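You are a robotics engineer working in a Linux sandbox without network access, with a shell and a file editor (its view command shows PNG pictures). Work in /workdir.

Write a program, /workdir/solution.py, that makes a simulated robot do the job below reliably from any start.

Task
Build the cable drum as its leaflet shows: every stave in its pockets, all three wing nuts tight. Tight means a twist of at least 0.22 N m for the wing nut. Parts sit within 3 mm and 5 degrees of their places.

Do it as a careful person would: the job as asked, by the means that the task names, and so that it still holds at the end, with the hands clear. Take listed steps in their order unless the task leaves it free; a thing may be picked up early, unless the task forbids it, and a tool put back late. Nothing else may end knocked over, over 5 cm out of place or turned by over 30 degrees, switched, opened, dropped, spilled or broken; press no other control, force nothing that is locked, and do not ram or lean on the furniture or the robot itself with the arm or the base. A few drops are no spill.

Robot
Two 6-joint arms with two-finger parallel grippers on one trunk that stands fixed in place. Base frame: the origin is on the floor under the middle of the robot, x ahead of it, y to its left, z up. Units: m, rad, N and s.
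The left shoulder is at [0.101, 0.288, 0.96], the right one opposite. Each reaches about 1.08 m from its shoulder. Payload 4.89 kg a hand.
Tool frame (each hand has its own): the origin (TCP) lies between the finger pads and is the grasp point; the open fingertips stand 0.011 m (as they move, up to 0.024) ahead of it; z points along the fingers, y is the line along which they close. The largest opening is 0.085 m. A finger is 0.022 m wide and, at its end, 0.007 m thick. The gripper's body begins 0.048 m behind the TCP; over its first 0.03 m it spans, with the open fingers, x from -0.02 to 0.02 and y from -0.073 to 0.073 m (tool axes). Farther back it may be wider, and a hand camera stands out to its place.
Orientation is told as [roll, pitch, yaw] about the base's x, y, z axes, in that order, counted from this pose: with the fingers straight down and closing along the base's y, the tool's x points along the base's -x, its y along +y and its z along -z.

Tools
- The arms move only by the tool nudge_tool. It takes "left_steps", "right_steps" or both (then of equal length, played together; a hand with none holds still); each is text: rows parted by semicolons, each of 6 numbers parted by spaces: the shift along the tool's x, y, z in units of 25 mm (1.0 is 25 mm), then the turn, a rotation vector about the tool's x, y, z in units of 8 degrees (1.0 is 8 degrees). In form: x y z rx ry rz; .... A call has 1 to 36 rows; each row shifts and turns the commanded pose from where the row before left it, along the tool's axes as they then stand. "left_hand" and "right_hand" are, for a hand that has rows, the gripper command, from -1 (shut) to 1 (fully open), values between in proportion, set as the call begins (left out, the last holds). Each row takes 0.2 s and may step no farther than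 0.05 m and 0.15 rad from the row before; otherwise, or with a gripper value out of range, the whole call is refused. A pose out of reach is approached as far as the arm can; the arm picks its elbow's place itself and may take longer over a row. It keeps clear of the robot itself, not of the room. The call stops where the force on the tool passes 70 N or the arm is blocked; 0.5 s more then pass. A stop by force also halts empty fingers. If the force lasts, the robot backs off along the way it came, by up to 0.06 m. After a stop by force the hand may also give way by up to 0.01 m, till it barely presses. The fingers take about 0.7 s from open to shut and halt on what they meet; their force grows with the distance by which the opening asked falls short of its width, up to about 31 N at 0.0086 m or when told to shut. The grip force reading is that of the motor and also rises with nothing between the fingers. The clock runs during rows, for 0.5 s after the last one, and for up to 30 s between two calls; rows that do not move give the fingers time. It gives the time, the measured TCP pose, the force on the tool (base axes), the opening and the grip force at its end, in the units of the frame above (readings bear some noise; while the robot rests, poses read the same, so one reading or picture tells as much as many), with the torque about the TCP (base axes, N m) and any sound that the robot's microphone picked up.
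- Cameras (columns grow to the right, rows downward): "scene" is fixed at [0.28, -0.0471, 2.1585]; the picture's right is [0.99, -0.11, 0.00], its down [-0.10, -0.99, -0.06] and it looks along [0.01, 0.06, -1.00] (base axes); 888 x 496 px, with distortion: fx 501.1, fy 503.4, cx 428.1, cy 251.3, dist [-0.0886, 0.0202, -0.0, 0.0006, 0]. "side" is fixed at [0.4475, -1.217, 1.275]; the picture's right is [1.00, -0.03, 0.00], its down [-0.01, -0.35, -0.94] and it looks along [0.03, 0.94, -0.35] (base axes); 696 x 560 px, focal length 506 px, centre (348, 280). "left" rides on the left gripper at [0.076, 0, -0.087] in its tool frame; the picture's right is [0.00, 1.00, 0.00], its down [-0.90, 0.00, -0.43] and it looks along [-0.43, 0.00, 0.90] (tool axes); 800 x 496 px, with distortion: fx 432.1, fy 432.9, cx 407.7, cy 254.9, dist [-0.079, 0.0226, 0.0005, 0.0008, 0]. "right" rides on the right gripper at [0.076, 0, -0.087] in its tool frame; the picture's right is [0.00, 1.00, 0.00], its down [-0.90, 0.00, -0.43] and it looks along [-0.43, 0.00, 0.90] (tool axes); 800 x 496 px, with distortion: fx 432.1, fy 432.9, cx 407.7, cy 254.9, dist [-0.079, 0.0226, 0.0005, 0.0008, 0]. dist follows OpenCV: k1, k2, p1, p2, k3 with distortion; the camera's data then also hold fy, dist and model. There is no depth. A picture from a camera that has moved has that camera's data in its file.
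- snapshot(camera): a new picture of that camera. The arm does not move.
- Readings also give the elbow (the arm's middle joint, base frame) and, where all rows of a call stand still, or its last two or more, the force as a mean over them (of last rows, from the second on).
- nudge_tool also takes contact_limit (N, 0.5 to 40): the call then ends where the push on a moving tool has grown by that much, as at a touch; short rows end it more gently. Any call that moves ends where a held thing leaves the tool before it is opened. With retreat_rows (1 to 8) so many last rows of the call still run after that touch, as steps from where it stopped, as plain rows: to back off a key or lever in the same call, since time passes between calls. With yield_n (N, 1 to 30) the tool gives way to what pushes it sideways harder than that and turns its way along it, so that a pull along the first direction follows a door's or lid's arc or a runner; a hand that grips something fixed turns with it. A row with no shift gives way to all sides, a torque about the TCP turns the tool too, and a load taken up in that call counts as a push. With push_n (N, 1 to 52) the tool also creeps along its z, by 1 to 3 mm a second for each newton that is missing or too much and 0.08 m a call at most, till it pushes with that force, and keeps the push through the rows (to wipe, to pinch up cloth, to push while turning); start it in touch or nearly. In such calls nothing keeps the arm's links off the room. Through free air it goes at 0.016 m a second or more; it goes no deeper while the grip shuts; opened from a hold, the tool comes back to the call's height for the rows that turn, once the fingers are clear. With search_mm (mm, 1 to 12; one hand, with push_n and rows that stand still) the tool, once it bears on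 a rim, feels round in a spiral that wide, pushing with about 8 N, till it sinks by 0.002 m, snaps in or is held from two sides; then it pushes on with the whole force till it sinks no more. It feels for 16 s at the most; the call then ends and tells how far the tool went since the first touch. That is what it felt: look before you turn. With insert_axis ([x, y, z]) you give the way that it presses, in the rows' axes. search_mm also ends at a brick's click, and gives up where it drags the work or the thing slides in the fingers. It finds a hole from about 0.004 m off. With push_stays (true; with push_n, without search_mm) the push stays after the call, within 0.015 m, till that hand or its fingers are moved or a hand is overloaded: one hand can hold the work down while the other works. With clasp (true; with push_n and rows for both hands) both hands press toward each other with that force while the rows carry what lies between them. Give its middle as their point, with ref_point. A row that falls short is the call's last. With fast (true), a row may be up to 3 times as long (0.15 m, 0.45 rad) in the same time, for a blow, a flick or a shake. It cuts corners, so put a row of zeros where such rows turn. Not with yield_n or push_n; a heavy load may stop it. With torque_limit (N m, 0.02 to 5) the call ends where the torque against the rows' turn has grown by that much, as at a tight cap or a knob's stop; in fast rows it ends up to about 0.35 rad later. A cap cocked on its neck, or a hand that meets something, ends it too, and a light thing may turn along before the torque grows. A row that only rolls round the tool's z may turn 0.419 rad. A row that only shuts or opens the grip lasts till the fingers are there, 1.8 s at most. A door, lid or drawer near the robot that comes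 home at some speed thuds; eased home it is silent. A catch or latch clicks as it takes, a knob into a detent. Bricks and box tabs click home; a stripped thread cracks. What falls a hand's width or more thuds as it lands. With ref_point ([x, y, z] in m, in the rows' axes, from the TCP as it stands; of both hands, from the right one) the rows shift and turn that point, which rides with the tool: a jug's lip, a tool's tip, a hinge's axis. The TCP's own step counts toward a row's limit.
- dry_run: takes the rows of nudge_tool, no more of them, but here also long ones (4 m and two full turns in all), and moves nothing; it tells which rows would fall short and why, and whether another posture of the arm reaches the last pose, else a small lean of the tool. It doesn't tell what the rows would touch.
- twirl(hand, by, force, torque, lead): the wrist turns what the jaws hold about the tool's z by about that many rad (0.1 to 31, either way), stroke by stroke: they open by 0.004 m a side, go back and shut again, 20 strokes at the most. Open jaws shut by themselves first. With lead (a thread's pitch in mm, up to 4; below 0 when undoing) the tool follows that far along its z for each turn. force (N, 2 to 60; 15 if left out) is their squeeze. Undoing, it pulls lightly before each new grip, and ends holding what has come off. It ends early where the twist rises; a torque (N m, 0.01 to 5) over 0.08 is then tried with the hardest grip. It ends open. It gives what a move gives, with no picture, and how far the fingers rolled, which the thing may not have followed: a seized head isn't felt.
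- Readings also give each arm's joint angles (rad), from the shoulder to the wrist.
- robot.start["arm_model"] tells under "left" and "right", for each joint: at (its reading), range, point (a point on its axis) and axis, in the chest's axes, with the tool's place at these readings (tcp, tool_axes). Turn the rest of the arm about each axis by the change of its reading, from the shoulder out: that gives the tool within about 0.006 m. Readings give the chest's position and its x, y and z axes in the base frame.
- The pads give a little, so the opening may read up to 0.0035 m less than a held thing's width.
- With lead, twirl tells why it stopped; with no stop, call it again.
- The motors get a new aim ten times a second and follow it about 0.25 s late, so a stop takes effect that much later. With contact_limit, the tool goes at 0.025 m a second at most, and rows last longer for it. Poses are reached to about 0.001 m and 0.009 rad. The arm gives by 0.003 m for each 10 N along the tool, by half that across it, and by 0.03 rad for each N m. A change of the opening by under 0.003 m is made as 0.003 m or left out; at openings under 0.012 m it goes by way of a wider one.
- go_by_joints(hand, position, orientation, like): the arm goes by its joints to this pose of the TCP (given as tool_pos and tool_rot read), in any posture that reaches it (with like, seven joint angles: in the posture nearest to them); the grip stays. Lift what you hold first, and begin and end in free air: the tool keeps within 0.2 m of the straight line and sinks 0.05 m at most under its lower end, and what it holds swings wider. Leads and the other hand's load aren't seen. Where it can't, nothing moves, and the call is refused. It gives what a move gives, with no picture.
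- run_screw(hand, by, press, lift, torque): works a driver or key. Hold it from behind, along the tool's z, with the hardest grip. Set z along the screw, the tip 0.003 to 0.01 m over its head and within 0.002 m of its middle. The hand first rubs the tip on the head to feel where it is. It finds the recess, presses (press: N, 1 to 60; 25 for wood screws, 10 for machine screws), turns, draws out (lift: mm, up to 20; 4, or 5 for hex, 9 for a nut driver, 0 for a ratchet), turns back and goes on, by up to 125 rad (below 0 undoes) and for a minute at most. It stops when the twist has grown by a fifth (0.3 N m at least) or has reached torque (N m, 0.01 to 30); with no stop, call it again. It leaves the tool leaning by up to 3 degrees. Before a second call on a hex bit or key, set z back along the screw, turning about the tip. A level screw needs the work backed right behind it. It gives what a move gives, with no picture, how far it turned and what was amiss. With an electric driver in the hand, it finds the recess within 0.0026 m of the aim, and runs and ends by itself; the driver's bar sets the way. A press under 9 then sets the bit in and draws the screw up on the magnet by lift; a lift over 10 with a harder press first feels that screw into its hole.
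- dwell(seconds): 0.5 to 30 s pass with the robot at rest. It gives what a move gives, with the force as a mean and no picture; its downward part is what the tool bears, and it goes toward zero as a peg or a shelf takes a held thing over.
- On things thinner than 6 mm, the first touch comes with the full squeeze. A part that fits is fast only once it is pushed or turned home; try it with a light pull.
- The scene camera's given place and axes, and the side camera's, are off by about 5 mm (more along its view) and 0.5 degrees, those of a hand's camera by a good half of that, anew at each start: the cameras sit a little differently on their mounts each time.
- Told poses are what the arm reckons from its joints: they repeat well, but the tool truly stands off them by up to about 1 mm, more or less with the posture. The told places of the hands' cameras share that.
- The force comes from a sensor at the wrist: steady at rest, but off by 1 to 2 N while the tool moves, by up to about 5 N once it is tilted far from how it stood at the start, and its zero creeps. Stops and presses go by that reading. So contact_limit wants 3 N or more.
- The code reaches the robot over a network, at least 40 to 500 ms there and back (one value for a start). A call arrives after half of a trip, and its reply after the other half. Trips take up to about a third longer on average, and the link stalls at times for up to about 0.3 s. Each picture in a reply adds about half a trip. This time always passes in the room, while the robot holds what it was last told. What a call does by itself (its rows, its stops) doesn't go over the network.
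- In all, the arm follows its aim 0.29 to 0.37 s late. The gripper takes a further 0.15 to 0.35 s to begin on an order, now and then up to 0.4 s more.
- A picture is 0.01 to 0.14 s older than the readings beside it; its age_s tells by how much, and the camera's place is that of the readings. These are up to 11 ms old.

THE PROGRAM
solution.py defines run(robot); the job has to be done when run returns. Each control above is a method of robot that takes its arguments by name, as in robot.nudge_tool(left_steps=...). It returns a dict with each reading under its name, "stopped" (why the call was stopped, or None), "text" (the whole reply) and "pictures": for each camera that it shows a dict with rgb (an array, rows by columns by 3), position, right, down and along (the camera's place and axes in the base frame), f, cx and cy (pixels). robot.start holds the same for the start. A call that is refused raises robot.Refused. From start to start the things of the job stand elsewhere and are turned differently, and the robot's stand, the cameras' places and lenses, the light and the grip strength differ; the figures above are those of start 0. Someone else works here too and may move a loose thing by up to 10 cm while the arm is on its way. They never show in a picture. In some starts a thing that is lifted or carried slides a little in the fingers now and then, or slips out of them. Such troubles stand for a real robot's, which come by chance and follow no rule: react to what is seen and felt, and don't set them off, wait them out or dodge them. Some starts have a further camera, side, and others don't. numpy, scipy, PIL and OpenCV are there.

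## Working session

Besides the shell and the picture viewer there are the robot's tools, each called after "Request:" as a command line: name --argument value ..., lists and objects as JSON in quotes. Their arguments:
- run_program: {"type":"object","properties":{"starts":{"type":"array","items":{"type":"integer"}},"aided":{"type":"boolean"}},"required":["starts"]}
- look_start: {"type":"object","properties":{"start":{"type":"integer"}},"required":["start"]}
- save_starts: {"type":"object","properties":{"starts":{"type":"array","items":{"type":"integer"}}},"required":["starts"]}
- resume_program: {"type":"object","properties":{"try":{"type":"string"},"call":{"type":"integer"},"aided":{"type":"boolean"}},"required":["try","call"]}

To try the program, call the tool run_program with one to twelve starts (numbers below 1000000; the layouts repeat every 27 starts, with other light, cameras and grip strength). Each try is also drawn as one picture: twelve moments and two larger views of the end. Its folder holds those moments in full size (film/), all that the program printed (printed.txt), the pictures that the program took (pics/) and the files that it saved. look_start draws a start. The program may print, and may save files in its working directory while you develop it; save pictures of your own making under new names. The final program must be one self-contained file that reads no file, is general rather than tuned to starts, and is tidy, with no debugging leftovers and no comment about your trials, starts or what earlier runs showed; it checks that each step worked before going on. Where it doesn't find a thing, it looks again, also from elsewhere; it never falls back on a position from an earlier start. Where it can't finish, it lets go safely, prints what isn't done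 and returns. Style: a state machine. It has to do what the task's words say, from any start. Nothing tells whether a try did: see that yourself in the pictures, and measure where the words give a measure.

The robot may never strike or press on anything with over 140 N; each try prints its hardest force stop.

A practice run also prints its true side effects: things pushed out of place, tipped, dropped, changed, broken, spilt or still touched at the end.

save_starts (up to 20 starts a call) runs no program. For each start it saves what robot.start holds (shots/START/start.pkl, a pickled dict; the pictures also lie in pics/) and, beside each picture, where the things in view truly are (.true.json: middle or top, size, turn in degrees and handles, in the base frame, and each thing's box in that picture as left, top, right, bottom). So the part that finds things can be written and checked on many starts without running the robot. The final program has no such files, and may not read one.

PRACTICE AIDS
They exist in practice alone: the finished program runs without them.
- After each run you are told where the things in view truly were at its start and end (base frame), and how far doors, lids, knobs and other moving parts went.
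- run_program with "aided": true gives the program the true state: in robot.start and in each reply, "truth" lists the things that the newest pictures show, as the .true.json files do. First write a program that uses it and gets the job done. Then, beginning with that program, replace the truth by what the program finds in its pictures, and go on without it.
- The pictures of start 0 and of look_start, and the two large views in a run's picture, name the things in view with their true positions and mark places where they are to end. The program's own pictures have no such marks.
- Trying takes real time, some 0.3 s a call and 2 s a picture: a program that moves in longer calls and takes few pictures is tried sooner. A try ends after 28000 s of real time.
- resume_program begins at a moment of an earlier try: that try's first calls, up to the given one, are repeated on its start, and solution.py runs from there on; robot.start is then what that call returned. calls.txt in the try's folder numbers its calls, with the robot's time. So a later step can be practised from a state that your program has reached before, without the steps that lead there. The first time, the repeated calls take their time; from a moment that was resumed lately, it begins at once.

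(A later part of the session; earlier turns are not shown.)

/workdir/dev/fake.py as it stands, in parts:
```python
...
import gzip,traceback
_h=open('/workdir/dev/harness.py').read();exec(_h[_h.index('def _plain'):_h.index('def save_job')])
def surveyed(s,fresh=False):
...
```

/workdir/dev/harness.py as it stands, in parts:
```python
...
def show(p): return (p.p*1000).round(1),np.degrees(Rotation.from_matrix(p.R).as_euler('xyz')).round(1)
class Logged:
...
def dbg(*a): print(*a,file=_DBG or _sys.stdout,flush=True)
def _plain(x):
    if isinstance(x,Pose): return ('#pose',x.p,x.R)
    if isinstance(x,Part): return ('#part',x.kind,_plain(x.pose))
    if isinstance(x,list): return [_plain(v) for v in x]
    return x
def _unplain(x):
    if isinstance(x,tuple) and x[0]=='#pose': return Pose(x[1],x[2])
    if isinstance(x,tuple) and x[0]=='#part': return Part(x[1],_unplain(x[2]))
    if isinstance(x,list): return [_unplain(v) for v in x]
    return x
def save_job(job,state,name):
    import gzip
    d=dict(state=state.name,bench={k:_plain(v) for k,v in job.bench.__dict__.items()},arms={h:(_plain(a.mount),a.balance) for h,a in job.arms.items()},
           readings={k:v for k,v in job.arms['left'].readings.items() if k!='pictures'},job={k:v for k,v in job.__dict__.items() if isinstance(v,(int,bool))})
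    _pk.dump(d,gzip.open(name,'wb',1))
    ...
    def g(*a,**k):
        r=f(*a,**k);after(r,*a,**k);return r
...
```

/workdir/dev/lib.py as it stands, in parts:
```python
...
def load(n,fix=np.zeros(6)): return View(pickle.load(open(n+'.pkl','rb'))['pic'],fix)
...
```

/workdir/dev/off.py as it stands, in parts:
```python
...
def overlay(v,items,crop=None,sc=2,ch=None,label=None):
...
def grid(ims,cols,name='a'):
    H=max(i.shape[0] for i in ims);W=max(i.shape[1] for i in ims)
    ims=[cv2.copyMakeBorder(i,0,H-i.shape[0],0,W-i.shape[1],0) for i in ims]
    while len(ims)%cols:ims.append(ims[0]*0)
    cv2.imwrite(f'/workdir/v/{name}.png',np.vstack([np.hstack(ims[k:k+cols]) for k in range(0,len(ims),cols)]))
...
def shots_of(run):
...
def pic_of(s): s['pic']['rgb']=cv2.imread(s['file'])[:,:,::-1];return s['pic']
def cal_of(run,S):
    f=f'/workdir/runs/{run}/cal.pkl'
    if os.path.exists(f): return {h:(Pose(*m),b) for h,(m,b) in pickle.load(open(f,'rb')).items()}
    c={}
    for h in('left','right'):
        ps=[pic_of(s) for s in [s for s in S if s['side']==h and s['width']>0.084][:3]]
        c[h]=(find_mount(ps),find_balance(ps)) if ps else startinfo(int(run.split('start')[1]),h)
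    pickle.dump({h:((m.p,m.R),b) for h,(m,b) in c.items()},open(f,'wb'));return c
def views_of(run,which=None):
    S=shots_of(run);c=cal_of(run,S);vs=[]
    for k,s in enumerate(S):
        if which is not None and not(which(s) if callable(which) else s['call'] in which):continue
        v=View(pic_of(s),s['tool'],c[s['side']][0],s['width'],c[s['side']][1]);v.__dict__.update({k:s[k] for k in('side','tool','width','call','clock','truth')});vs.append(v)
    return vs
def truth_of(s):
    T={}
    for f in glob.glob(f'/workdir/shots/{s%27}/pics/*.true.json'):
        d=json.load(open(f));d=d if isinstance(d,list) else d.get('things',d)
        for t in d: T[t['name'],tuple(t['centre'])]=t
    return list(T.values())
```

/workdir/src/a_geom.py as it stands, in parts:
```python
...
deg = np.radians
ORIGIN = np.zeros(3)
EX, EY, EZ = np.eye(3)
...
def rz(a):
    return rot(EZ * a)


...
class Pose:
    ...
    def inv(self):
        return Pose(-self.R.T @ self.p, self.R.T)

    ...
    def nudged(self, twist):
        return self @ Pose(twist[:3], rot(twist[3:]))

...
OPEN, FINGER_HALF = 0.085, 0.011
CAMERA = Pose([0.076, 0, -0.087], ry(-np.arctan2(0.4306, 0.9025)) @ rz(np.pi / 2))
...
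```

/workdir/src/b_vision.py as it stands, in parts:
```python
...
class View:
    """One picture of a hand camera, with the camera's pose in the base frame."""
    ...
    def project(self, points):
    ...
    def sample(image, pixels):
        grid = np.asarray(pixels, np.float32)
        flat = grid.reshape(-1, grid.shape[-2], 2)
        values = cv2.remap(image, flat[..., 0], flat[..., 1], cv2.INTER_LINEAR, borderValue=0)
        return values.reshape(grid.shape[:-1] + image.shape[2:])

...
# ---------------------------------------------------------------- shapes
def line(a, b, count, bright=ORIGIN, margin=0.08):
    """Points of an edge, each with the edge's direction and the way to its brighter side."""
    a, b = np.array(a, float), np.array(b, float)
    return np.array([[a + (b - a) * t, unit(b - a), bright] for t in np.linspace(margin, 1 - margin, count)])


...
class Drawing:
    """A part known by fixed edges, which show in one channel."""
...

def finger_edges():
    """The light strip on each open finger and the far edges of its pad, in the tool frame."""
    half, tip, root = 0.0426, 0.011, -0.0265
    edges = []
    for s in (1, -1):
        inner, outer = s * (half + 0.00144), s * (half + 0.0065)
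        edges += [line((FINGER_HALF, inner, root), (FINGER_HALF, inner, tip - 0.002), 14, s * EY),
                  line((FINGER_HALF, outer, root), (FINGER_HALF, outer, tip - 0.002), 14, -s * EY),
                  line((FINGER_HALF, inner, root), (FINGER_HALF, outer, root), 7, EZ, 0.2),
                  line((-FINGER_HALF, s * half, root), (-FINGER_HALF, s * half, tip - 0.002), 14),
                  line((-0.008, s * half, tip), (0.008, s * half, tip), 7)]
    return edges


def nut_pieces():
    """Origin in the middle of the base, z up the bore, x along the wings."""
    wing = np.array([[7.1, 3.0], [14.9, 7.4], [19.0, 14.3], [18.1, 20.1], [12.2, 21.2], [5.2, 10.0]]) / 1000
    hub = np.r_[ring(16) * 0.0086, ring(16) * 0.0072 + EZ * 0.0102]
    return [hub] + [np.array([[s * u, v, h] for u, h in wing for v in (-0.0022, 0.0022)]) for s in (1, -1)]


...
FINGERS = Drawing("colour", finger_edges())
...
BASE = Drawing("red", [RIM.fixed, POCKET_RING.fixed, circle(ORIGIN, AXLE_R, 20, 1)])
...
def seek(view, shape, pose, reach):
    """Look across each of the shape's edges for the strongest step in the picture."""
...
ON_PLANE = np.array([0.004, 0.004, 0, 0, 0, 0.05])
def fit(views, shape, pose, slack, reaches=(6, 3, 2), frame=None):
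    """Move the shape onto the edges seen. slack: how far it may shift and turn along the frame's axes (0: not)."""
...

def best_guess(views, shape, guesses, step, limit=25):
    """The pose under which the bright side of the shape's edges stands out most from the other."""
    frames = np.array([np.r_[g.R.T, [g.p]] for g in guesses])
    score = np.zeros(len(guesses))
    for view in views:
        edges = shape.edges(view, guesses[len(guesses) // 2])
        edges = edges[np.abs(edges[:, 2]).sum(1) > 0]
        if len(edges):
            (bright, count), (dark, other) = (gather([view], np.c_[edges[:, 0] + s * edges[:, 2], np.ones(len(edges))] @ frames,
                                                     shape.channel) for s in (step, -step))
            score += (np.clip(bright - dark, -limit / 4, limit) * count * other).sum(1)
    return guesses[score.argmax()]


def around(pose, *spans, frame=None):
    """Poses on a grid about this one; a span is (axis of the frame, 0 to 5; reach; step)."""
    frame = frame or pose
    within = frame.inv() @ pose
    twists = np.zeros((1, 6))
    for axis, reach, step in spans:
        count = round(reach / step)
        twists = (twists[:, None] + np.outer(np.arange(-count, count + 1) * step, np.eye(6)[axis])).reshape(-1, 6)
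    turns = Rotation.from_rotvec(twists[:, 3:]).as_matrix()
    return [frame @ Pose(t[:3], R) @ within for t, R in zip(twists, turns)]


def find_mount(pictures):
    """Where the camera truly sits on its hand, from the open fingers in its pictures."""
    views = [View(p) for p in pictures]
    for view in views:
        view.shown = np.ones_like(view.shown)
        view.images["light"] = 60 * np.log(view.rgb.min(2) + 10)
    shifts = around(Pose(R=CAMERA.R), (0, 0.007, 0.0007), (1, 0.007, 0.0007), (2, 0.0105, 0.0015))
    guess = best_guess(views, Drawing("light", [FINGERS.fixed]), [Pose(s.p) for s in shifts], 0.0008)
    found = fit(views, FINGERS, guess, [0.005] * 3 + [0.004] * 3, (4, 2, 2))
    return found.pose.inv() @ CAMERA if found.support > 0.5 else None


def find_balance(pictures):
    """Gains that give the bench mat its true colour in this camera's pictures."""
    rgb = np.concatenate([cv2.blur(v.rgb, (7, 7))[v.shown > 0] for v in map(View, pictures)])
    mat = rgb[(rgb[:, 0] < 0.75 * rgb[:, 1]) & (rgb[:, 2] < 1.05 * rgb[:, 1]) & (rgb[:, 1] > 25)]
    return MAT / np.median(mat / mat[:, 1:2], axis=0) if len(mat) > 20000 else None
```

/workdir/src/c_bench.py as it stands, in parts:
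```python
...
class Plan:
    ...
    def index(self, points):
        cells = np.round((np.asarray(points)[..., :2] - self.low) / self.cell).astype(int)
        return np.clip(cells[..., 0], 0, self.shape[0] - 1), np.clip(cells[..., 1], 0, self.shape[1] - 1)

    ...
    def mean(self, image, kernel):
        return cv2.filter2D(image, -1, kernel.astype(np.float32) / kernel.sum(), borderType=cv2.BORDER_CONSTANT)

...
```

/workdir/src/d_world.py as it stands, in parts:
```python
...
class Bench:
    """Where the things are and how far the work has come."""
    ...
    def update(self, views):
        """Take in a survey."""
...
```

```bash
cd /workdir; cat >> dev/off.py <<'E'
import gzip
_h=open('/workdir/dev/harness.py').read();exec(_h[_h.index('def _plain'):_h.index('def save_job')])
def bench_at(run,call):
    k=max(c for c in (int(f.split('_')[-1][:-3]) for f in glob.glob(f'/workdir/runs/{run}/state_*.gz')) if c<=call)
    b=Bench();b.__dict__.update({k:_unplain(v) for k,v in pickle.load(gzip.open(f'/workdir/runs/{run}/state_{k}.gz','rb'))['bench'].items()});return b
def true_of(v,name): return [t for t in v.truth or [] if name in t['name']]
E
cat > /tmp/a.py <<'E'
exec(open('dev/off.py').read())
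ims=[]
for run,c,pose in (('012_start7',60,None),('012_start10',27,Pose((0.754,-0.003,0.755),rz(deg(121+90))))):
    v=views_of(run,[c])[0];b=bench_at(run,c)
    p=pose or b.base.pose
    f=fit([v],BASE,p,ON_PLANE,(9,5,2));print(run,show(p),show(f.pose),f.support,f.count)
    ims.append(overlay(v,[(BASE,p)],sc=1));ims.append(overlay(v,[],sc=1,ch='bare'))
grid(ims,2)
E
python3 /tmp/a.py;  sed 's/  */ /g' runs/012_start10/debug.txt | cut -c1-150 | grep -A6 MOVE_BASE | head -20
```

```text
012_start7 (array([751.92,  -2.38, 754.14]), array([ 0.  ,  0.  , 15.94])) (array([751.01,  -3.61, 754.14]), array([ 0.,  0., 16.])) 0.21107266435986158 61
012_start10 (array([754.,  -3., 755.]), array([   0.,    0., -149.])) (array([753.6 ,  -2.66, 755.  ]), array([   0.  ,    0.  , -148.84])) 0.2644927536231884 73
[19] MOVE_BASE t 36.3 real 68
 [21] drum [785.4 -46.8 754. ] [ 0. 0. 72.]
 [22] feel False off [ 0.4 -0.3 0.2] F [0.2, 0.2, 0.1] w 0.0337 load 
!! [27] MOVE_BASE: the base flange is not where it was
[27] RECOVER t 56.1 real 100
 [45] drum [753.6 -1.6 754. ] [ 0. 0. 91.2]
 [45] z 739.0 
 base (array([753.6, -1.6, 754. ]), array([ 0. , 0. , 91.2])) 
 cover (array([ 809.5, -354.8, 781.3]), array([ 0. , 0. , -0.3])) 
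 rack (array([872.6, 234.8, 739. ]), array([ 0., 0., 90.])) 
```

View /workdir/v/a.png

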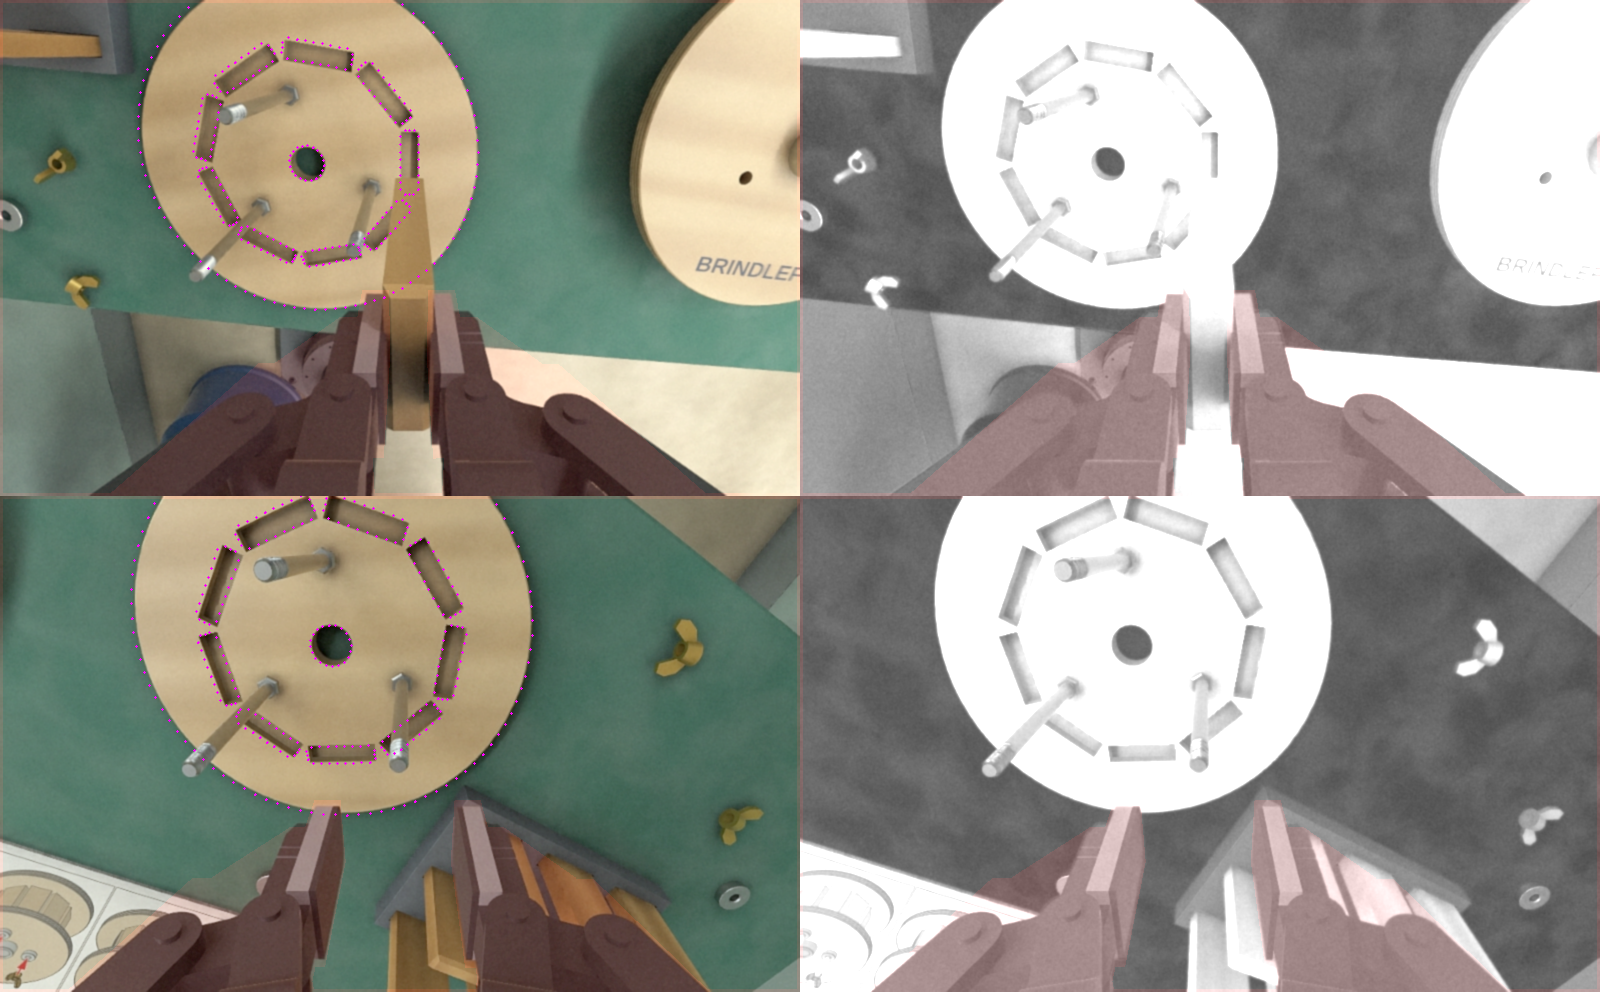

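```bash
cd /workdir; cat > /tmp/cal.py <<'E'
exec(open('dev/off.py').read())
from scipy.optimize import least_squares
def truepose(v,name):
    t=true_of(v,name)
    if not t: return None
    t=t[0]
    if name=='bolted': return Pose([*t['centre'][:2],0.755],rz(deg(t['yaw']+90)))
    return Pose([*t['centre'][:2],0.783],rz(deg(t['yaw']+90)))
for s in map(int,sys.argv[1:]):
    run=f'009_start{s}'
    V=views_of(run);S=shots_of(run);cal=cal_of(run,S)
    for h in('left','right'):
        vs=[v for v in V if v.side==h and v.width>0.084][:4]
        m0=cal[h][0];f0=vs[0].focal.copy()
        T=truth_of(s);b=[t for t in T if 'bolted' in t['name']][0]
        base=Pose([*b['centre'][:2],0.755],rz(deg(b['yaw']+90)))
        res=[]
        for mode in('mount','focal'):
            x=np.zeros(10)
            def setv(x):
                m=m0.nudged(x[:6])
                for v in vs: v.camera=v.tool@m;v.focal=f0*(1+(x[9] if mode=='focal' else 0))
                return base.nudged(np.array([x[6],x[7],0,0,0,x[8]]))
            for reach in(8,4,2,2):
                p=setv(x);seen=[(v,seek(v,BASE,p,reach),0) for v in vs]
                sh=[v.shown for v in vs]
                for v in vs: v.shown=np.ones_like(v.shown)
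                seen+=[(v,seek(v,FINGERS,v.tool,2),1) for v in vs]
                for v,q in zip(vs,sh): v.shown=q
                def r(x):
                    p=setv(x);return np.concatenate([((v.project((v.tool if k else p)(a))-q)*n).sum(1) for v,(a,q,n,_),k in seen]+[x[9:]*10])
                o=least_squares(r,x,loss='cauchy',f_scale=reach/4,x_scale=0.001);x=o.x
            e=r(x);res.append(f"{mode}: d {(x[:3]*1000).round(1)} r {np.degrees(x[3:6]).round(2)} base {(x[6:8]*1000).round(1)} f {x[9]*100:.2f}% in {np.mean(abs(e)<0.5):.2f}")
        print(s,h[0],'m0',((CAMERA.inv()@m0).p*1000).round(1),np.degrees(Rotation.from_matrix((CAMERA.inv()@m0).R).as_rotvec()).round(2),*res,sep=' | ')
E
python3 /tmp/cal.py 1 2 3 4 5 6 7 8 9 10 11 12 | sed 's/  */ /g'
```

```text
1 | l | m0 | [-1. -3.7 6.5] | [-0.04 -0. -0.03] | mount: d [-0.1 -0.3 -0.6] r [-0.45 -0.16 -0.33] base [1.6 2.4] f 0.00% in 0.82 | focal: d [-0.5 -0.3 1. ] r [-0.24 0.15 -0.24] base [0.2 0.2] f -1.07% in 0.86
1 | r | m0 | [ 0.6 0.3 -1.6] | [-0.09 -0.01 0.01] | mount: d [ 0.1 -0.7 0.1] r [-0.42 -0.03 0. ] base [-0.4 0.8] f 0.00% in 0.80 | focal: d [ 0.3 -0.2 0.6] r [-0.12 -0.16 0.02] base [ 0. -1.4] f -0.54% in 0.83
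2 | l | m0 | [-1. 0.7 1.8] | [-0.08 0.09 0.02] | mount: d [-0.3 0.4 -1.7] r [-0.32 0.08 -0.14] base [-1.1 -0.3] f 0.00% in 0.82 | focal: d [-0.4 0.4 -1.6] r [-0.28 0.12 -0.13] base [-0.8 -0.3] f -0.13% in 0.82
2 | r | m0 | [-0.4 -3.2 2.9] | [-0.1 -0.07 -0.07] | mount: d [ 0. -0.2 0. ] r [-0.12 -0.04 -0.07] base [-0.1 0.1] f 0.00% in 0.80 | focal: d [ 0.1 -0.1 0.1] r [-0.06 -0.06 -0.07] base [0.3 0.3] f -0.13% in 0.80
3 | l | m0 | [-4. 2.8 -0.5] | [-0.05 0.02 -0.08] | mount: d [ 0.1 -0.3 0. ] r [-0.22 -0.07 -0.01] base [0.5 1.9] f 0.00% in 0.89 | focal: d [ 0. -0.2 0.3] r [-0.12 -0.03 -0.01] base [1.3 1.8] f -0.24% in 0.89
3 | r | m0 | [-0.2 -2. 4.1] | [ 0.05 -0.05 0.09] | mount: d [ 0.4 -0.6 0.1] r [-0.36 -0.15 0.08] base [-0.1 -0.6] f 0.00% in 0.81 | focal: d [ 0.5 -0.3 0.4] r [-0.18 -0.2 0.08] base [ 1.4 -0.6] f -0.34% in 0.82
4 | l | m0 | [ 0.4 0.9 -1.4] | [-0.07 0.04 -0.39] | mount: d [-0.2 -0.6 0.1] r [-0.36 0.02 -0.15] base [ 1.9 -0.2] f 0.00% in 0.80 | focal: d [-0.3 -0.5 0.3] r [-0.31 0.07 -0.14] base [ 1.3 -0.2] f -0.19% in 0.81
4 | r | m0 | [-1.2 -0.5 1. ] | [-0.14 -0.17 -0.16] | mount: d [ 0.5 -0.4 0.1] r [-0.24 -0.2 0.05] base [ 1. -0.9] f 0.00% in 0.87 | focal: d [ 0.5 -0.4 0.1] r [-0.24 -0.21 0.05] base [ 0.9 -1. ] f -0.01% in 0.87
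5 | l | m0 | [-1.1 1. 3.6] | [ 0.09 0.02 -0.07] | mount: d [ 0.1 -0.1 0. ] r [-0.09 -0.06 -0.03] base [ 1.1 -0.8] f 0.00% in 0.77 | focal: d [ 0. -0. 0.2] r [-0.02 -0.02 -0.03] base [ 0.7 -0.7] f -0.18% in 0.77
5 | r | m0 | [-1.1 -2.8 0.6] | [-0. 0.06 -0.1 ] | mount: d [-0.2 -0.1 0. ] r [-0.04 0.06 -0.1 ] base [1.1 0.1] f 0.00% in 0.88 | focal: d [-0.1 0.1 0.2] r [ 0.06 0.02 -0.1 ] base [ 0.3 -0. ] f -0.21% in 0.89
6 | l | m0 | [-1.1 -1.5 3.1] | [-0.06 0.06 -0.07] | mount: d [-0.1 -0.3 0.1] r [-0.18 0.03 -0.08] base [0.3 1.5] f 0.00% in 0.83 | focal: d [-0.2 -0.2 0.1] r [-0.16 0.04 -0.08] base [0.3 1.3] f -0.05% in 0.83
6 | r | m0 | [-0.7 1.8 0.6] | [ 0.1 -0.13 0.06] | mount: d [ 0.5 -0.2 0. ] r [-0.12 -0.22 0.08] base [0.7 1.7] f 0.00% in 0.90 | focal: d [0.6 0. 0.2] r [ 0. -0.26 0.08] base [0.8 0.8] f -0.24% in 0.91
7 | l | m0 | [-0.1 0.4 5.8] | [ 0.14 -0.02 -0.16] | mount: d [ 0.4 -0.2 -0.2] r [-0.19 -0.29 -0.14] base [ 1.7 -1.8] f 0.00% in 0.75 | focal: d [-0.1 0.2 1. ] r [ 0.09 0.03 -0.07] base [-0.7 -0.4] f -1.11% in 0.82
7 | r | m0 | [ 2.2 -0.5 0.4] | [ 0.11 0.03 -0.02] | mount: d [ 0.3 -0.1 0. ] r [-0.08 -0.15 -0.03] base [ 0.4 -1.2] f 0.00% in 0.72 | focal: d [ 0.3 -0.1 0. ] r [-0.08 -0.15 -0.03] base [ 0.4 -1.2] f -0.00% in 0.72
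8 | l | m0 | [1.1 2.2 1.2] | [ 0.16 -0. 0.07] | mount: d [ 0. -0. -0.] r [-0.02 -0.01 -0.02] base [1.4 0.6] f 0.00% in 0.88 | focal: d [-0.1 0.1 0.2] r [ 0.07 0.05 -0.02] base [0.7 0.6] f -0.25% in 0.88
8 | r | m0 | [-1.3 -1.2 8.8] | [-0.11 0.06 0.04] | mount: d [ 0.3 -0.4 0.1] r [-0.3 -0.1 0.08] base [ 1.4 -0.2] f 0.00% in 0.84 | focal: d [ 0.3 -0.3 0.2] r [-0.19 -0.12 0.08] base [ 0.6 -0.4] f -0.20% in 0.86
9 | l | m0 | [2.8 0.7 3.6] | [ 0.05 0.15 -0.16] | mount: d [-0.2 -0.2 0. ] r [-0.11 0.06 -0.08] base [-1.3 -0. ] f 0.00% in 0.83 | focal: d [-0.4 0. 0.3] r [ 0.01 0.14 -0.09] base [-0.4 0. ] f -0.35% in 0.85
9 | r | m0 | [-1.9 0.1 3.5] | [ 0.02 0.04 -0.09] | mount: d [-0.3 -0.1 0. ] r [-0.06 0.13 -0.07] base [ 0.5 -0.4] f 0.00% in 0.80 | focal: d [-0.2 0.1 0.2] r [ 0.05 0.08 -0.06] base [ 1.3 -0.2] f -0.21% in 0.80
10 | l | m0 | [ 3.1 -4.2 3.4] | [-0.07 0.03 0.04] | mount: d [-0.2 0.4 -2.1] r [-0.42 -0.03 -0.23] base [-2.6 0.3] f 0.00% in 0.90 | focal: d [-0.5 -0.7 2. ] r [-0.3 0.15 -0.25] base [-0.5 -1. ] f -1.40% in 0.85
10 | r | m0 | [-0.5 -0.7 -3.2] | [-0.15 0.06 0.07] | mount: d [ 0.3 -0.4 0.1] r [-0.24 -0.12 0.03] base [-0.8 0.3] f 0.00% in 0.85 | focal: d [ 0.2 -0.5 -0.1] r [-0.31 -0.1 0.03] base [-1.3 0.3] f 0.14% in 0.86
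11 | l | m0 | [0.5 0.3 7.6] | [ 0.1 0.1 -0.03] | mount: d [-0.1 1.2 -3.1] r [-0.18 0.01 -0.06] base [ 1.5 -0.2] f 0.00% in 0.83 | focal: d [-0.4 0.1 1.3] r [ 0.02 0.16 -0.1 ] base [-1.2 0.5] f -1.47% in 0.78
11 | r | m0 | [ 1.9 -3. 1.6] | [0.05 0.08 0.23] | mount: d [ 0.5 -0. 0. ] r [-0.01 -0.21 0.12] base [ 0.7 -0.1] f 0.00% in 0.90 | focal: d [0.6 0.1 0.1] r [ 0.05 -0.23 0.11] base [ 0.2 -0.1] f -0.13% in 0.89
12 | l | m0 | [-1.8 1.4 -1.8] | [ 0.14 0.11 -0.19] | mount: d [-0.2 -0.2 0.1] r [-0.14 0.08 -0.08] base [0.5 1.6] f 0.00% in 0.89 | focal: d [-0.2 -0.2 0.1] r [-0.14 0.08 -0.08] base [0.5 1.6] f 0.00% in 0.88
12 | r | m0 | [ 1.3 -2.2 -0.9] | [ 0.12 0.04 -0.02] | mount: d [-0.2 -0.2 0. ] r [-0.1 0.09 -0.03] base [0.9 0.2] f 0.00% in 0.72 | focal: d [-0.1 0.1 0.4] r [ 0.07 0.03 -0.03] base [ 0.8 -1.1] f -0.46% in 0.77
```

```bash
cd /workdir; cat > /tmp/cal2.py <<'E'
exec(open('dev/off.py').read())
from scipy.optimize import least_squares
ims=[]
for s in map(int,sys.argv[1:]):
    run=f'009_start{s}'
    V=views_of(run);S=shots_of(run);cal=cal_of(run,S)
    for h in('left',):
        vs=[v for v in V if v.side==h and v.width>0.084][:4]
        m0=cal[h][0];f0=vs[0].focal.copy()
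        T=truth_of(s);b=[t for t in T if 'bolted' in t['name']][0]
        base=Pose([*b['centre'][:2],0.755],rz(deg(b['yaw']+90)))
        x=np.zeros(9)
        def setv(x):
            m=m0.nudged(x[:6])
            for v in vs: v.camera=v.tool@m
            return base.nudged(np.array([x[6],x[7],0,0,0,x[8]]))
        for reach in(8,4,2,2):
            p=setv(x);seen=[(v,seek(v,BASE,p,reach),0) for v in vs]
            def r(x):
                p=setv(x);return np.concatenate([((v.project(p(a))-q)*n).sum(1) for v,(a,q,n,_),k in seen]+[x[6:8]*3000,x[3:6]*1000])
            o=least_squares(r,x,loss='cauchy',f_scale=reach/4,x_scale=0.001);x=o.x
        e=r(x);print(s,h[0],'m0',((CAMERA.inv()@m0).p*1000).round(1),f"d {(x[:3]*1000).round(1)} r {np.degrees(x[3:6]).round(2)} base {(x[6:8]*1000).round(1)} in {np.mean(abs(e)<0.5):.2f}")
        v=vs[0];v.shown[:]=1
        v.camera=v.tool@m0;ims.append(overlay(v,[(FINGERS,v.tool)],crop=(150,270,650,440),sc=2,label=f'{s} m0'))
        v.camera=v.tool@m0.nudged(np.r_[0,0,x[2],0,0,0]);ims.append(overlay(v,[(FINGERS,v.tool)],crop=(150,270,650,440),sc=2,label=f'{s} dz'))
grid(ims[:8],2)
E
python3 /tmp/cal2.py 7 10 11 1 2 8 | sed 's/  */ /g'
```

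```text
7 l m0 [-0.1 0.4 5.8] d [ 2.4 5.5 -0.7] r [-0.05 -0.14 0.03] base [6. 0.] in 0.86
10 l m0 [ 3.1 -4.2 3.4] d [ 0.1 1.9 -2. ] r [-0.49 0.05 -0.19] base [-4.7 0. ] in 0.85
11 l m0 [0.5 0.3 7.6] d [ 0.7 7.6 -0.1] r [-0.26 0.02 -0.07] base [9.6 0. ] in 0.89
1 l m0 [-1. -3.7 6.5] d [ 1.2 3.3 -0.5] r [-0.42 -0.05 -0.21] base [0. 5.6] in 0.85
2 l m0 [-1. 0.7 1.8] d [-1.2 2. 0.8] r [-0.56 -0.01 -0.21] base [-5.8 -0. ] in 0.77
8 l m0 [1.1 2.2 1.2] d [-1.6 3.9 0.8] r [-0.03 0.07 0.03] base [5.8 0. ] in 0.88
```

View /workdir/v/a.png

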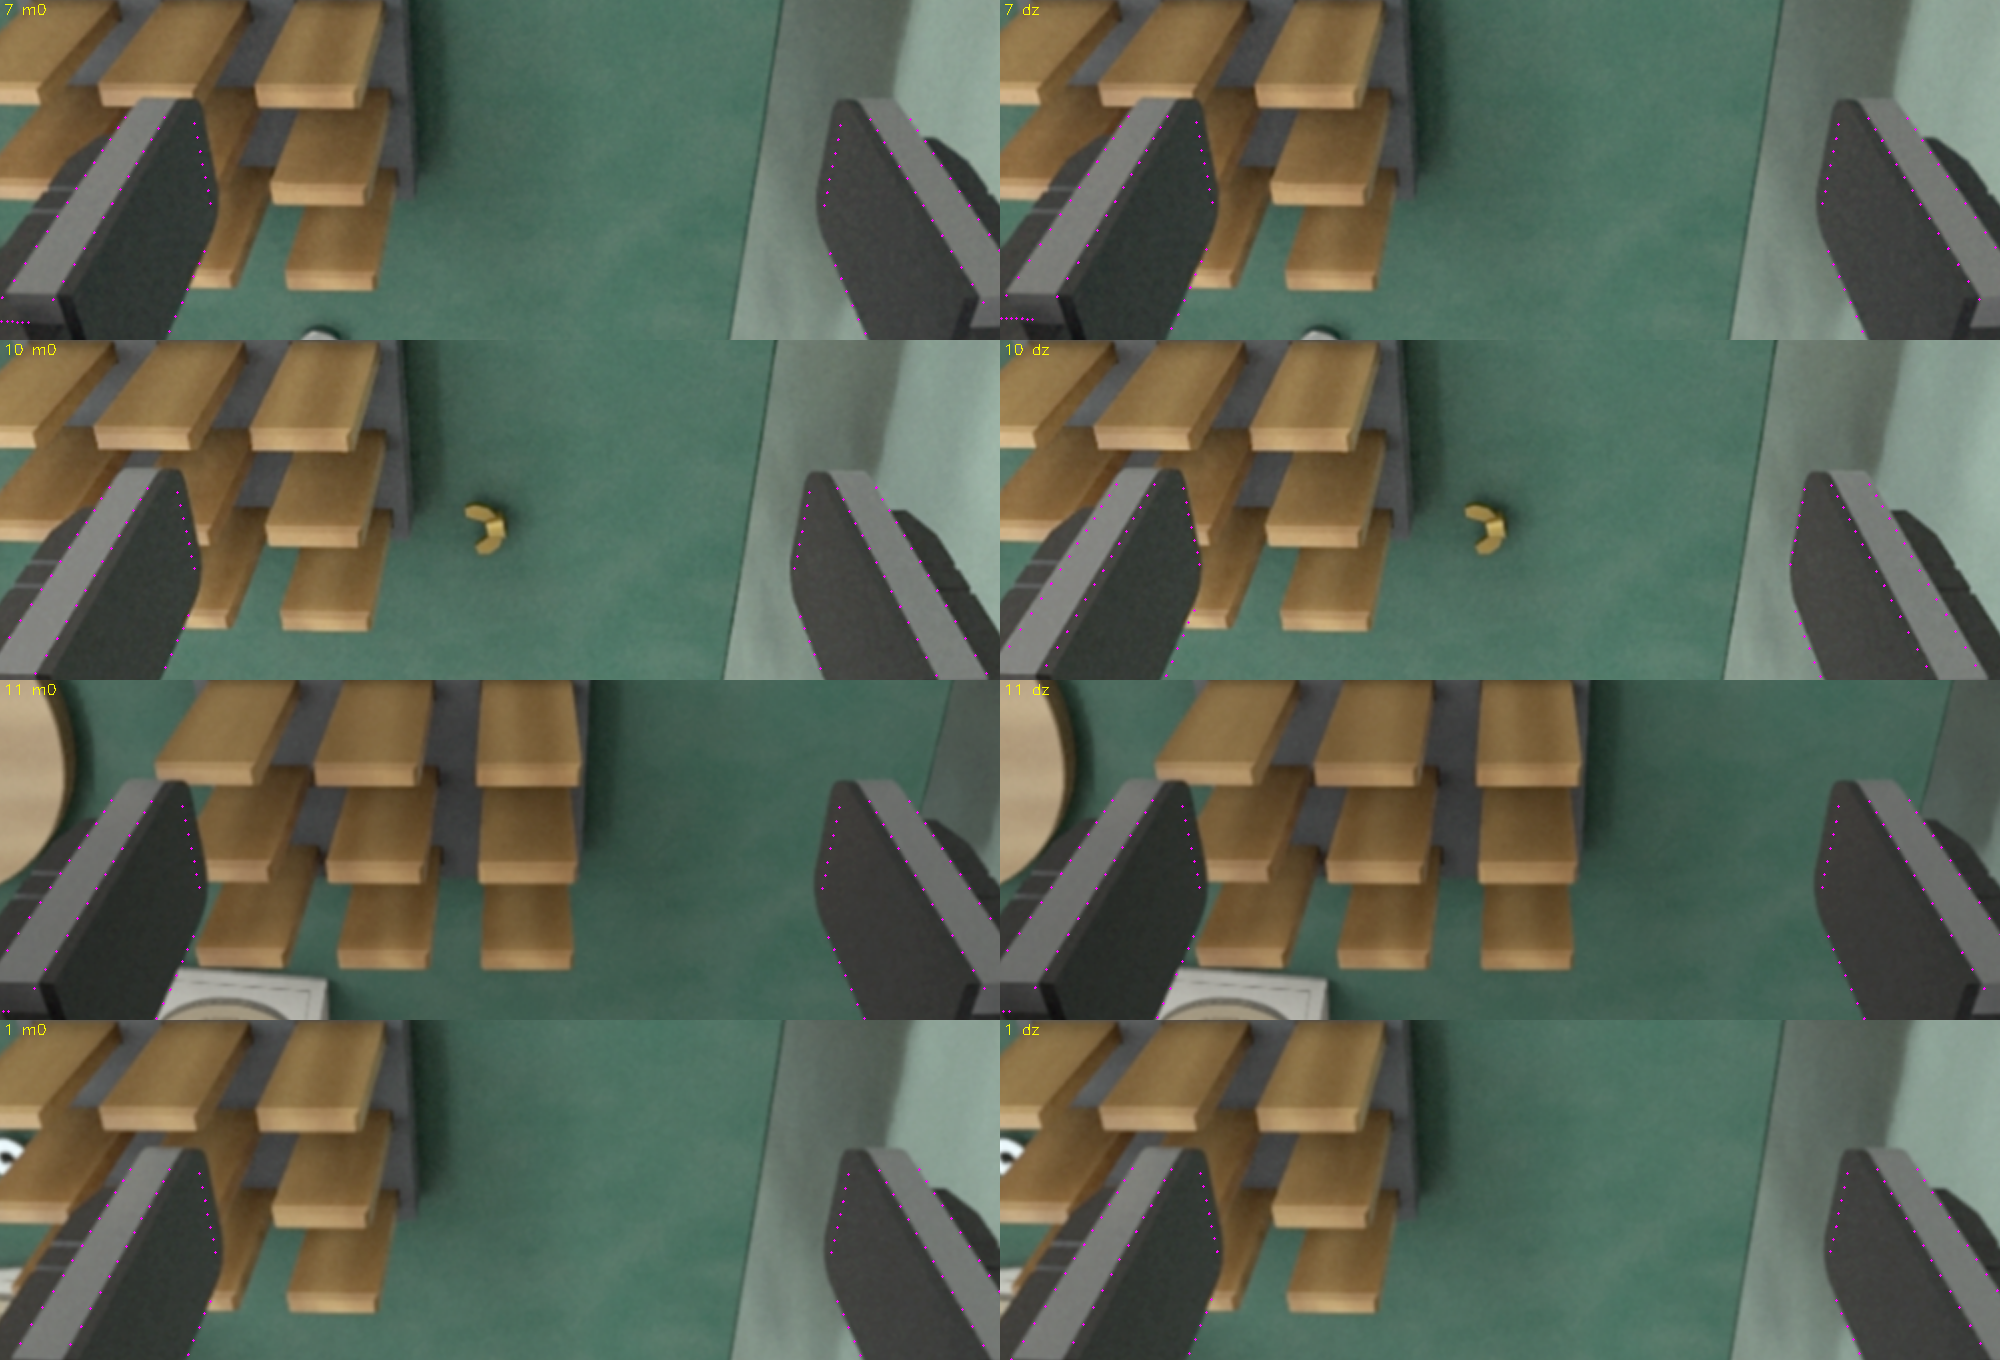

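```bash
cd /workdir; python3 - <<'E'
s=open('src/b_vision.py').read()
old=s[s.index('def best_guess('):s.index('def around(')]
new='''def best_guess(views, shape, guesses, step, limit=25):
    """The pose under which the two sides of the shape's edges differ most."""
    frames = np.array([np.r_[g.R.T, [g.p]] for g in guesses])
    score = np.zeros(len(guesses))
    for view in views:
        edges = shape.edges(view, guesses[len(guesses) // 2])
        if len(edges):
            sides = [view.project(np.c_[edges[:, 0] + s * edges[:, 2], np.ones(len(edges))] @ frames) for s in (step, -step)]
            bright, dark = (view.sample(view.images[shape.channel], pixels) for pixels in sides)
            contrast = np.linalg.norm(bright - dark, axis=2) if bright.ndim == 3 else bright - dark
            shown = np.minimum(*(view.sample(view.shown, pixels) for pixels in sides)) > 0.99
            score += (np.clip(contrast, -limit / 4, limit) * shown).sum(1)
    return guesses[score.argmax()]


'''
s=s.replace(old,new)
old=s[s.index('def finger_edges'):s.index('def nut_pieces')]
new='''def finger_edges():
    """The light strip on each open finger and the far edges of its pad, in the tool frame."""
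    half, tip, root = 0.0426, 0.011, -0.0265
    edges = []
    for s in (1, -1):
        inner, outer = s * (half + 0.00144), s * (half + 0.0065)
        edges += [line((FINGER_HALF, inner, root), (FINGER_HALF, inner, tip - 0.002), 14, s * EY),
                  line((FINGER_HALF, outer, root), (FINGER_HALF, outer, tip - 0.002), 14, -s * EY),
                  line((FINGER_HALF, inner, root), (FINGER_HALF, outer, root), 7, EZ, 0.2),
                  line((-FINGER_HALF, s * half, root), (-FINGER_HALF, s * half, tip - 0.002), 14, EX),
                  line((-0.008, s * half, tip), (0.008, s * half, tip), 7, EZ)]
    return edges


'''
s=s.replace(old,new)
s=s.replace('def line(a, b, count, bright=ORIGIN, margin=0.08):','def line(a, b, count, bright, margin=0.08):')
old=s[s.index('def find_mount'):s.index('def find_balance')]
new='''def find_mount(pictures):
    """Where the camera truly sits on its hand, from the open fingers in its pictures."""
    views = [View(p) for p in pictures]
    for view in views:
        view.shown = np.ones_like(view.shown)
        view.images["light"] = 60 * np.log(view.rgb.min(2) + 10)
    strips = Drawing("light", [FINGERS.fixed[FINGERS.fixed[:, 0, 0] == FINGER_HALF]])
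    shifts = around(Pose(), (0, 0.009, 0.0006), (1, 0.009, 0.0006), (2, 0.009, 0.0015))
    slack = [0.005] * 3 + [0.004] * 3
    rough = fit(views, FINGERS, best_guess(views, strips, shifts, 0.0008), slack, (4, 2)).pose
    found = max((fit(views, FINGERS, pose, slack, (3, 2, 2)) for pose in around(rough, (2, 0.009, 0.0015))), key=lambda f: f.count)
    return found.pose.inv() @ CAMERA if found.support > 0.6 else None


'''
s=s.replace(old,new)
open('src/b_vision.py','w').write(s)
E
cat > /tmp/a.py <<'E'
exec(open('dev/off.py').read())
_fit=fit
def fit(*a,**k):
    r=_fit(*a,**k);R.append(r);return r
for s in range(1,13):
    run=f'009_start{s}';S=shots_of(run);cal=cal_of(run,S);o=[]
    for h in('left','right'):
        R=[];t=time.time()
        m=find_mount([pic_of(s) for s in S if s['side']==h and s['width']>0.084][:3])
        d=cal[h][0].inv()@m
        cs=sorted({(r.count,round(r.pose.p[2]*1000)) for r in R[1:]},reverse=True);best=cs[0];sec=next((c for c in cs if abs(c[1]-best[1])>1),None)
        o.append(f"{h[0]} d {((m.p-cal[h][0].p)*1000).round(1)} {np.degrees(Rotation.from_matrix(d.R).as_rotvec()).round(2)} best {best} 2nd {sec} sup {max(r.support for r in R):.2f} {time.time()-t:.1f}s")
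    print(s,*o)
E
python3 /tmp/a.py | sed 's/  */ /g'
```

```text
1 l d [ 0. 0. -3.2] [-0. 0.01 0.03] best (326, -4) 2nd (241, -7) sup 0.99 0.8s r d [0.1 0. 0. ] [-0.05 -0.01 0. ] best (333, 2) 2nd (246, -2) sup 0.99 0.7s
2 l d [ 0. -0.2 -2. ] [-0.03 0.05 -0.06] best (325, 1) 2nd (242, -3) sup 0.97 0.7s r d [0.1 0. 0. ] [-0.04 -0.01 0.01] best (326, -4) 2nd (244, -7) sup 0.99 0.7s
3 l d [ 0.1 -0. 0.1] [-0.06 0.02 -0.01] best (326, 2) 2nd (270, 0) sup 0.97 0.7s r d [-0. 0.1 -0. ] [ 0.01 -0.04 0.03] best (325, -5) 2nd (241, -8) sup 0.98 0.7s
4 l d [ 0. -0.2 0. ] [-0.03 0.08 -0.06] best (330, 2) 2nd (248, -2) sup 0.98 0.7s r d [0.1 0.1 0.1] [-0.07 -0.03 0.01] best (335, -1) 2nd (245, -4) sup 1.00 0.7s
5 l d [-0. -0.1 -0. ] [ 0.03 0.02 -0.02] best (328, -3) 2nd (244, -6) sup 0.98 0.7s r d [ 0. -0.1 0. ] [-0. 0.04 -0.02] best (325, -2) 2nd (246, 1) sup 0.98 0.7s
6 l d [ 0. -0.1 0. ] [-0.02 0.03 -0.02] best (327, -3) 2nd (241, -7) sup 0.98 0.7s r d [-0.1 0.1 -0. ] [ 0.05 -0.06 0.02] best (335, 0) 2nd (243, -3) sup 1.00 0.7s
7 l d [-0.2 0. -3.6] [0.13 0.02 0.06] best (335, -2) 2nd (247, -5) sup 1.00 0.7s r d [-0.1 -0. -0.1] [ 0.06 0.01 -0.01] best (325, -1) 2nd (245, -5) sup 0.97 0.7s
8 l d [-0.1 0. -0.1] [ 0.08 -0.02 0.01] best (330, 0) 2nd (265, -2) sup 0.98 0.7s r d [ 0. -0. 0.] [-0.03 0.01 -0. ] best (316, -8) 2nd (247, -11) sup 0.98 0.8s
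9 l d [-0. -0.2 -0. ] [ 0.02 0.09 -0.05] best (326, -3) 2nd (254, -6) sup 0.97 0.7s r d [-0. -0.1 -0. ] [ 0.01 0.03 -0.02] best (328, -3) 2nd (240, -6) sup 0.98 0.7s
10 l d [ 0.1 -0.2 -2.4] [-0.09 0. -0.23] best (322, -2) 2nd (251, -5) sup 0.98 0.7s r d [ 0.1 -0. 0.1] [-0.07 0.01 -0.01] best (331, 3) 2nd (244, -1) sup 0.99 0.7s
11 l d [-0.1 -0.1 -3.5] [ 0.06 0.05 -0.01] best (328, -3) 2nd (245, -7) sup 0.98 0.7s r d [-0. 0. -0.] [ 0.03 -0.01 0.01] best (324, -3) 2nd (244, -6) sup 0.98 0.7s
12 l d [-0. -0.1 -0. ] [ 0.02 0.04 -0.01] best (333, 2) 2nd (266, 0) sup 0.99 0.7s r d [-0.1 -0. -0.1] [ 0.06 0.02 -0.01] best (329, 0) 2nd (245, -4) sup 0.99 0.7s
```

```bash
cd /workdir; sed -i 's/return found.pose.inv() @ CAMERA if found.support > 0.6 else None/return found.pose.inv() @ CAMERA if found.support > 0.8 else None/' src/b_vision.py; rm runs/*/cal.pkl; python3 /tmp/cal.py 1 2 3 4 5 6 7 8 9 10 11 12 | sed 's/  */ /g' | cut -d'|' -f1,2,6,7
```

```text
1 | l | mount: d [-0.3 -0.4 0.1] r [-0.28 0.07 -0.14] base [0.2 1.3] f 0.00% in 0.84 | focal: d [-0.4 -0.2 0.4] r [-0.11 0.14 -0.13] base [ 0.1 -0. ] f -0.40% in 0.85
1 | r | mount: d [ 0. -0.6 0.1] r [-0.37 -0.02 -0. ] base [-0.4 0.8] f 0.00% in 0.80 | focal: d [ 0.3 -0.1 0.6] r [-0.07 -0.15 0.02] base [ 0. -1.4] f -0.55% in 0.83
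2 | l | mount: d [-0.2 -0.5 0.1] r [-0.3 0.04 -0.07] base [-1.2 -0.4] f 0.00% in 0.82 | focal: d [-0.2 -0.4 0.2] r [-0.25 0.07 -0.07] base [-0.8 -0.3] f -0.13% in 0.82
2 | r | mount: d [-0. -0.1 0. ] r [-0.08 -0.02 -0.08] base [-0.1 0.1] f 0.00% in 0.80 | focal: d [ 0. -0. 0.1] r [-0.01 -0.05 -0.09] base [0.3 0.3] f -0.13% in 0.80
3 | l | mount: d [ 0.2 -0.3 0. ] r [-0.16 -0.09 -0. ] base [0.5 1.9] f 0.00% in 0.89 | focal: d [ 0.1 -0.1 0.2] r [-0.06 -0.04 0. ] base [1.3 1.8] f -0.24% in 0.90
3 | r | mount: d [ 0.3 -0.6 0.1] r [-0.38 -0.1 0.05] base [-0.1 -0.6] f 0.00% in 0.81 | focal: d [ 0.4 -0.3 0.4] r [-0.19 -0.16 0.05] base [ 1.3 -0.6] f -0.33% in 0.83
4 | l | mount: d [ 0. -0.5 0.1] r [-0.33 -0.06 -0.09] base [ 1.8 -0.2] f 0.00% in 0.79 | focal: d [-0. -0.4 0.3] r [-0.27 -0.01 -0.08] base [ 1.3 -0.2] f -0.19% in 0.81
4 | r | mount: d [ 0.4 -0.3 0. ] r [-0.17 -0.17 0.05] base [ 1. -0.9] f 0.00% in 0.87 | focal: d [ 0.4 -0.3 0.1] r [-0.17 -0.17 0.05] base [ 0.9 -1. ] f -0.01% in 0.87
5 | l | mount: d [ 0.1 -0.2 0. ] r [-0.13 -0.08 -0.01] base [ 1.2 -0.8] f 0.00% in 0.77 | focal: d [ 0.1 -0.1 0.2] r [-0.06 -0.04 -0.02] base [ 0.7 -0.7] f -0.18% in 0.77
5 | r | mount: d [-0.1 -0.1 0. ] r [-0.04 0.02 -0.08] base [1.1 0.1] f 0.00% in 0.88 | focal: d [-0. 0.1 0.2] r [ 0.06 -0.02 -0.08] base [ 0.3 -0. ] f -0.20% in 0.89
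6 | l | mount: d [-0.1 -0.3 0.1] r [-0.16 0. -0.07] base [0.4 1.4] f 0.00% in 0.83 | focal: d [-0.1 -0.2 0.1] r [-0.14 0.01 -0.06] base [0.3 1.3] f -0.04% in 0.83
6 | r | mount: d [ 0.4 -0.3 0. ] r [-0.17 -0.17 0.05] base [0.7 1.7] f 0.00% in 0.90 | focal: d [ 0.5 -0.1 0.2] r [-0.04 -0.21 0.06] base [0.8 0.8] f -0.24% in 0.91
7 | l | mount: d [ 0.1 -0.2 0. ] r [-0.12 -0.06 -0.02] base [ 0.8 -0.8] f 0.00% in 0.86 | focal: d [-0. -0. 0.2] r [-0.03 -0.01 -0.02] base [ 0.2 -0.6] f -0.23% in 0.86
7 | r | mount: d [ 0.3 -0.2 0.1] r [-0.15 -0.16 -0.02] base [ 0.4 -1.2] f 0.00% in 0.73 | focal: d [ 0.3 -0.2 0.1] r [-0.15 -0.16 -0.02] base [ 0.4 -1.2] f -0.00% in 0.73
8 | l | mount: d [-0. -0.2 0. ] r [-0.1 0. -0.03] base [1.4 0.6] f 0.00% in 0.88 | focal: d [-0.2 -0. 0.2] r [-0.01 0.06 -0.03] base [0.7 0.6] f -0.26% in 0.88
8 | r | mount: d [ 0.3 -0.4 0.1] r [-0.26 -0.11 0.08] base [ 1.4 -0.2] f 0.00% in 0.85 | focal: d [ 0.3 -0.2 0.2] r [-0.16 -0.13 0.08] base [ 0.6 -0.4] f -0.19% in 0.85
9 | l | mount: d [ 0. -0.2 0. ] r [-0.14 -0.02 -0.03] base [-1.3 -0. ] f 0.00% in 0.83 | focal: d [-0.1 -0. 0.3] r [-0.01 0.05 -0.04] base [-0.4 -0. ] f -0.35% in 0.84
9 | r | mount: d [-0.3 -0.1 0. ] r [-0.07 0.1 -0.05] base [ 0.5 -0.4] f 0.00% in 0.80 | focal: d [-0.1 0.1 0.2] r [ 0.04 0.05 -0.05] base [ 1.3 -0.2] f -0.21% in 0.80
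10 | l | mount: d [ 0.1 -0.5 0.1] r [-0.33 -0.03 0. ] base [-2.6 0.2] f 0.00% in 0.90 | focal: d [-0.1 -0.4 0.3] r [-0.25 0.03 0.01] base [-1.9 -0. ] f -0.24% in 0.91
10 | r | mount: d [ 0.3 -0.3 0.1] r [-0.18 -0.14 0.04] base [-0.8 0.3] f 0.00% in 0.85 | focal: d [ 0.3 -0.4 -0.1] r [-0.25 -0.11 0.04] base [-1.3 0.4] f 0.13% in 0.85
11 | l | mount: d [ 0. -0.3 0. ] r [-0.23 -0.04 -0.05] base [ 1.5 -0.2] f 0.00% in 0.83 | focal: d [-0.1 -0.1 0.4] r [-0.07 0.05 -0.04] base [0.2 0.1] f -0.41% in 0.83
11 | r | mount: d [ 0.5 -0.1 0. ] r [-0.04 -0.2 0.11] base [ 0.7 -0.1] f 0.00% in 0.89 | focal: d [0.5 0. 0.1] r [ 0.02 -0.22 0.11] base [ 0.3 -0.1] f -0.13% in 0.89
12 | l | mount: d [-0.1 -0.3 0.1] r [-0.15 0.03 -0.07] base [0.5 1.5] f 0.00% in 0.88 | focal: d [-0.1 -0.3 0.1] r [-0.15 0.03 -0.07] base [0.5 1.6] f 0.00% in 0.89
12 | r | mount: d [-0.2 -0.3 0. ] r [-0.18 0.08 -0.02] base [0.9 0.3] f 0.00% in 0.72 | focal: d [-0.1 0. 0.4] r [ 0.02 0.02 -0.02] base [ 0.7 -1.2] f -0.47% in 0.77
```

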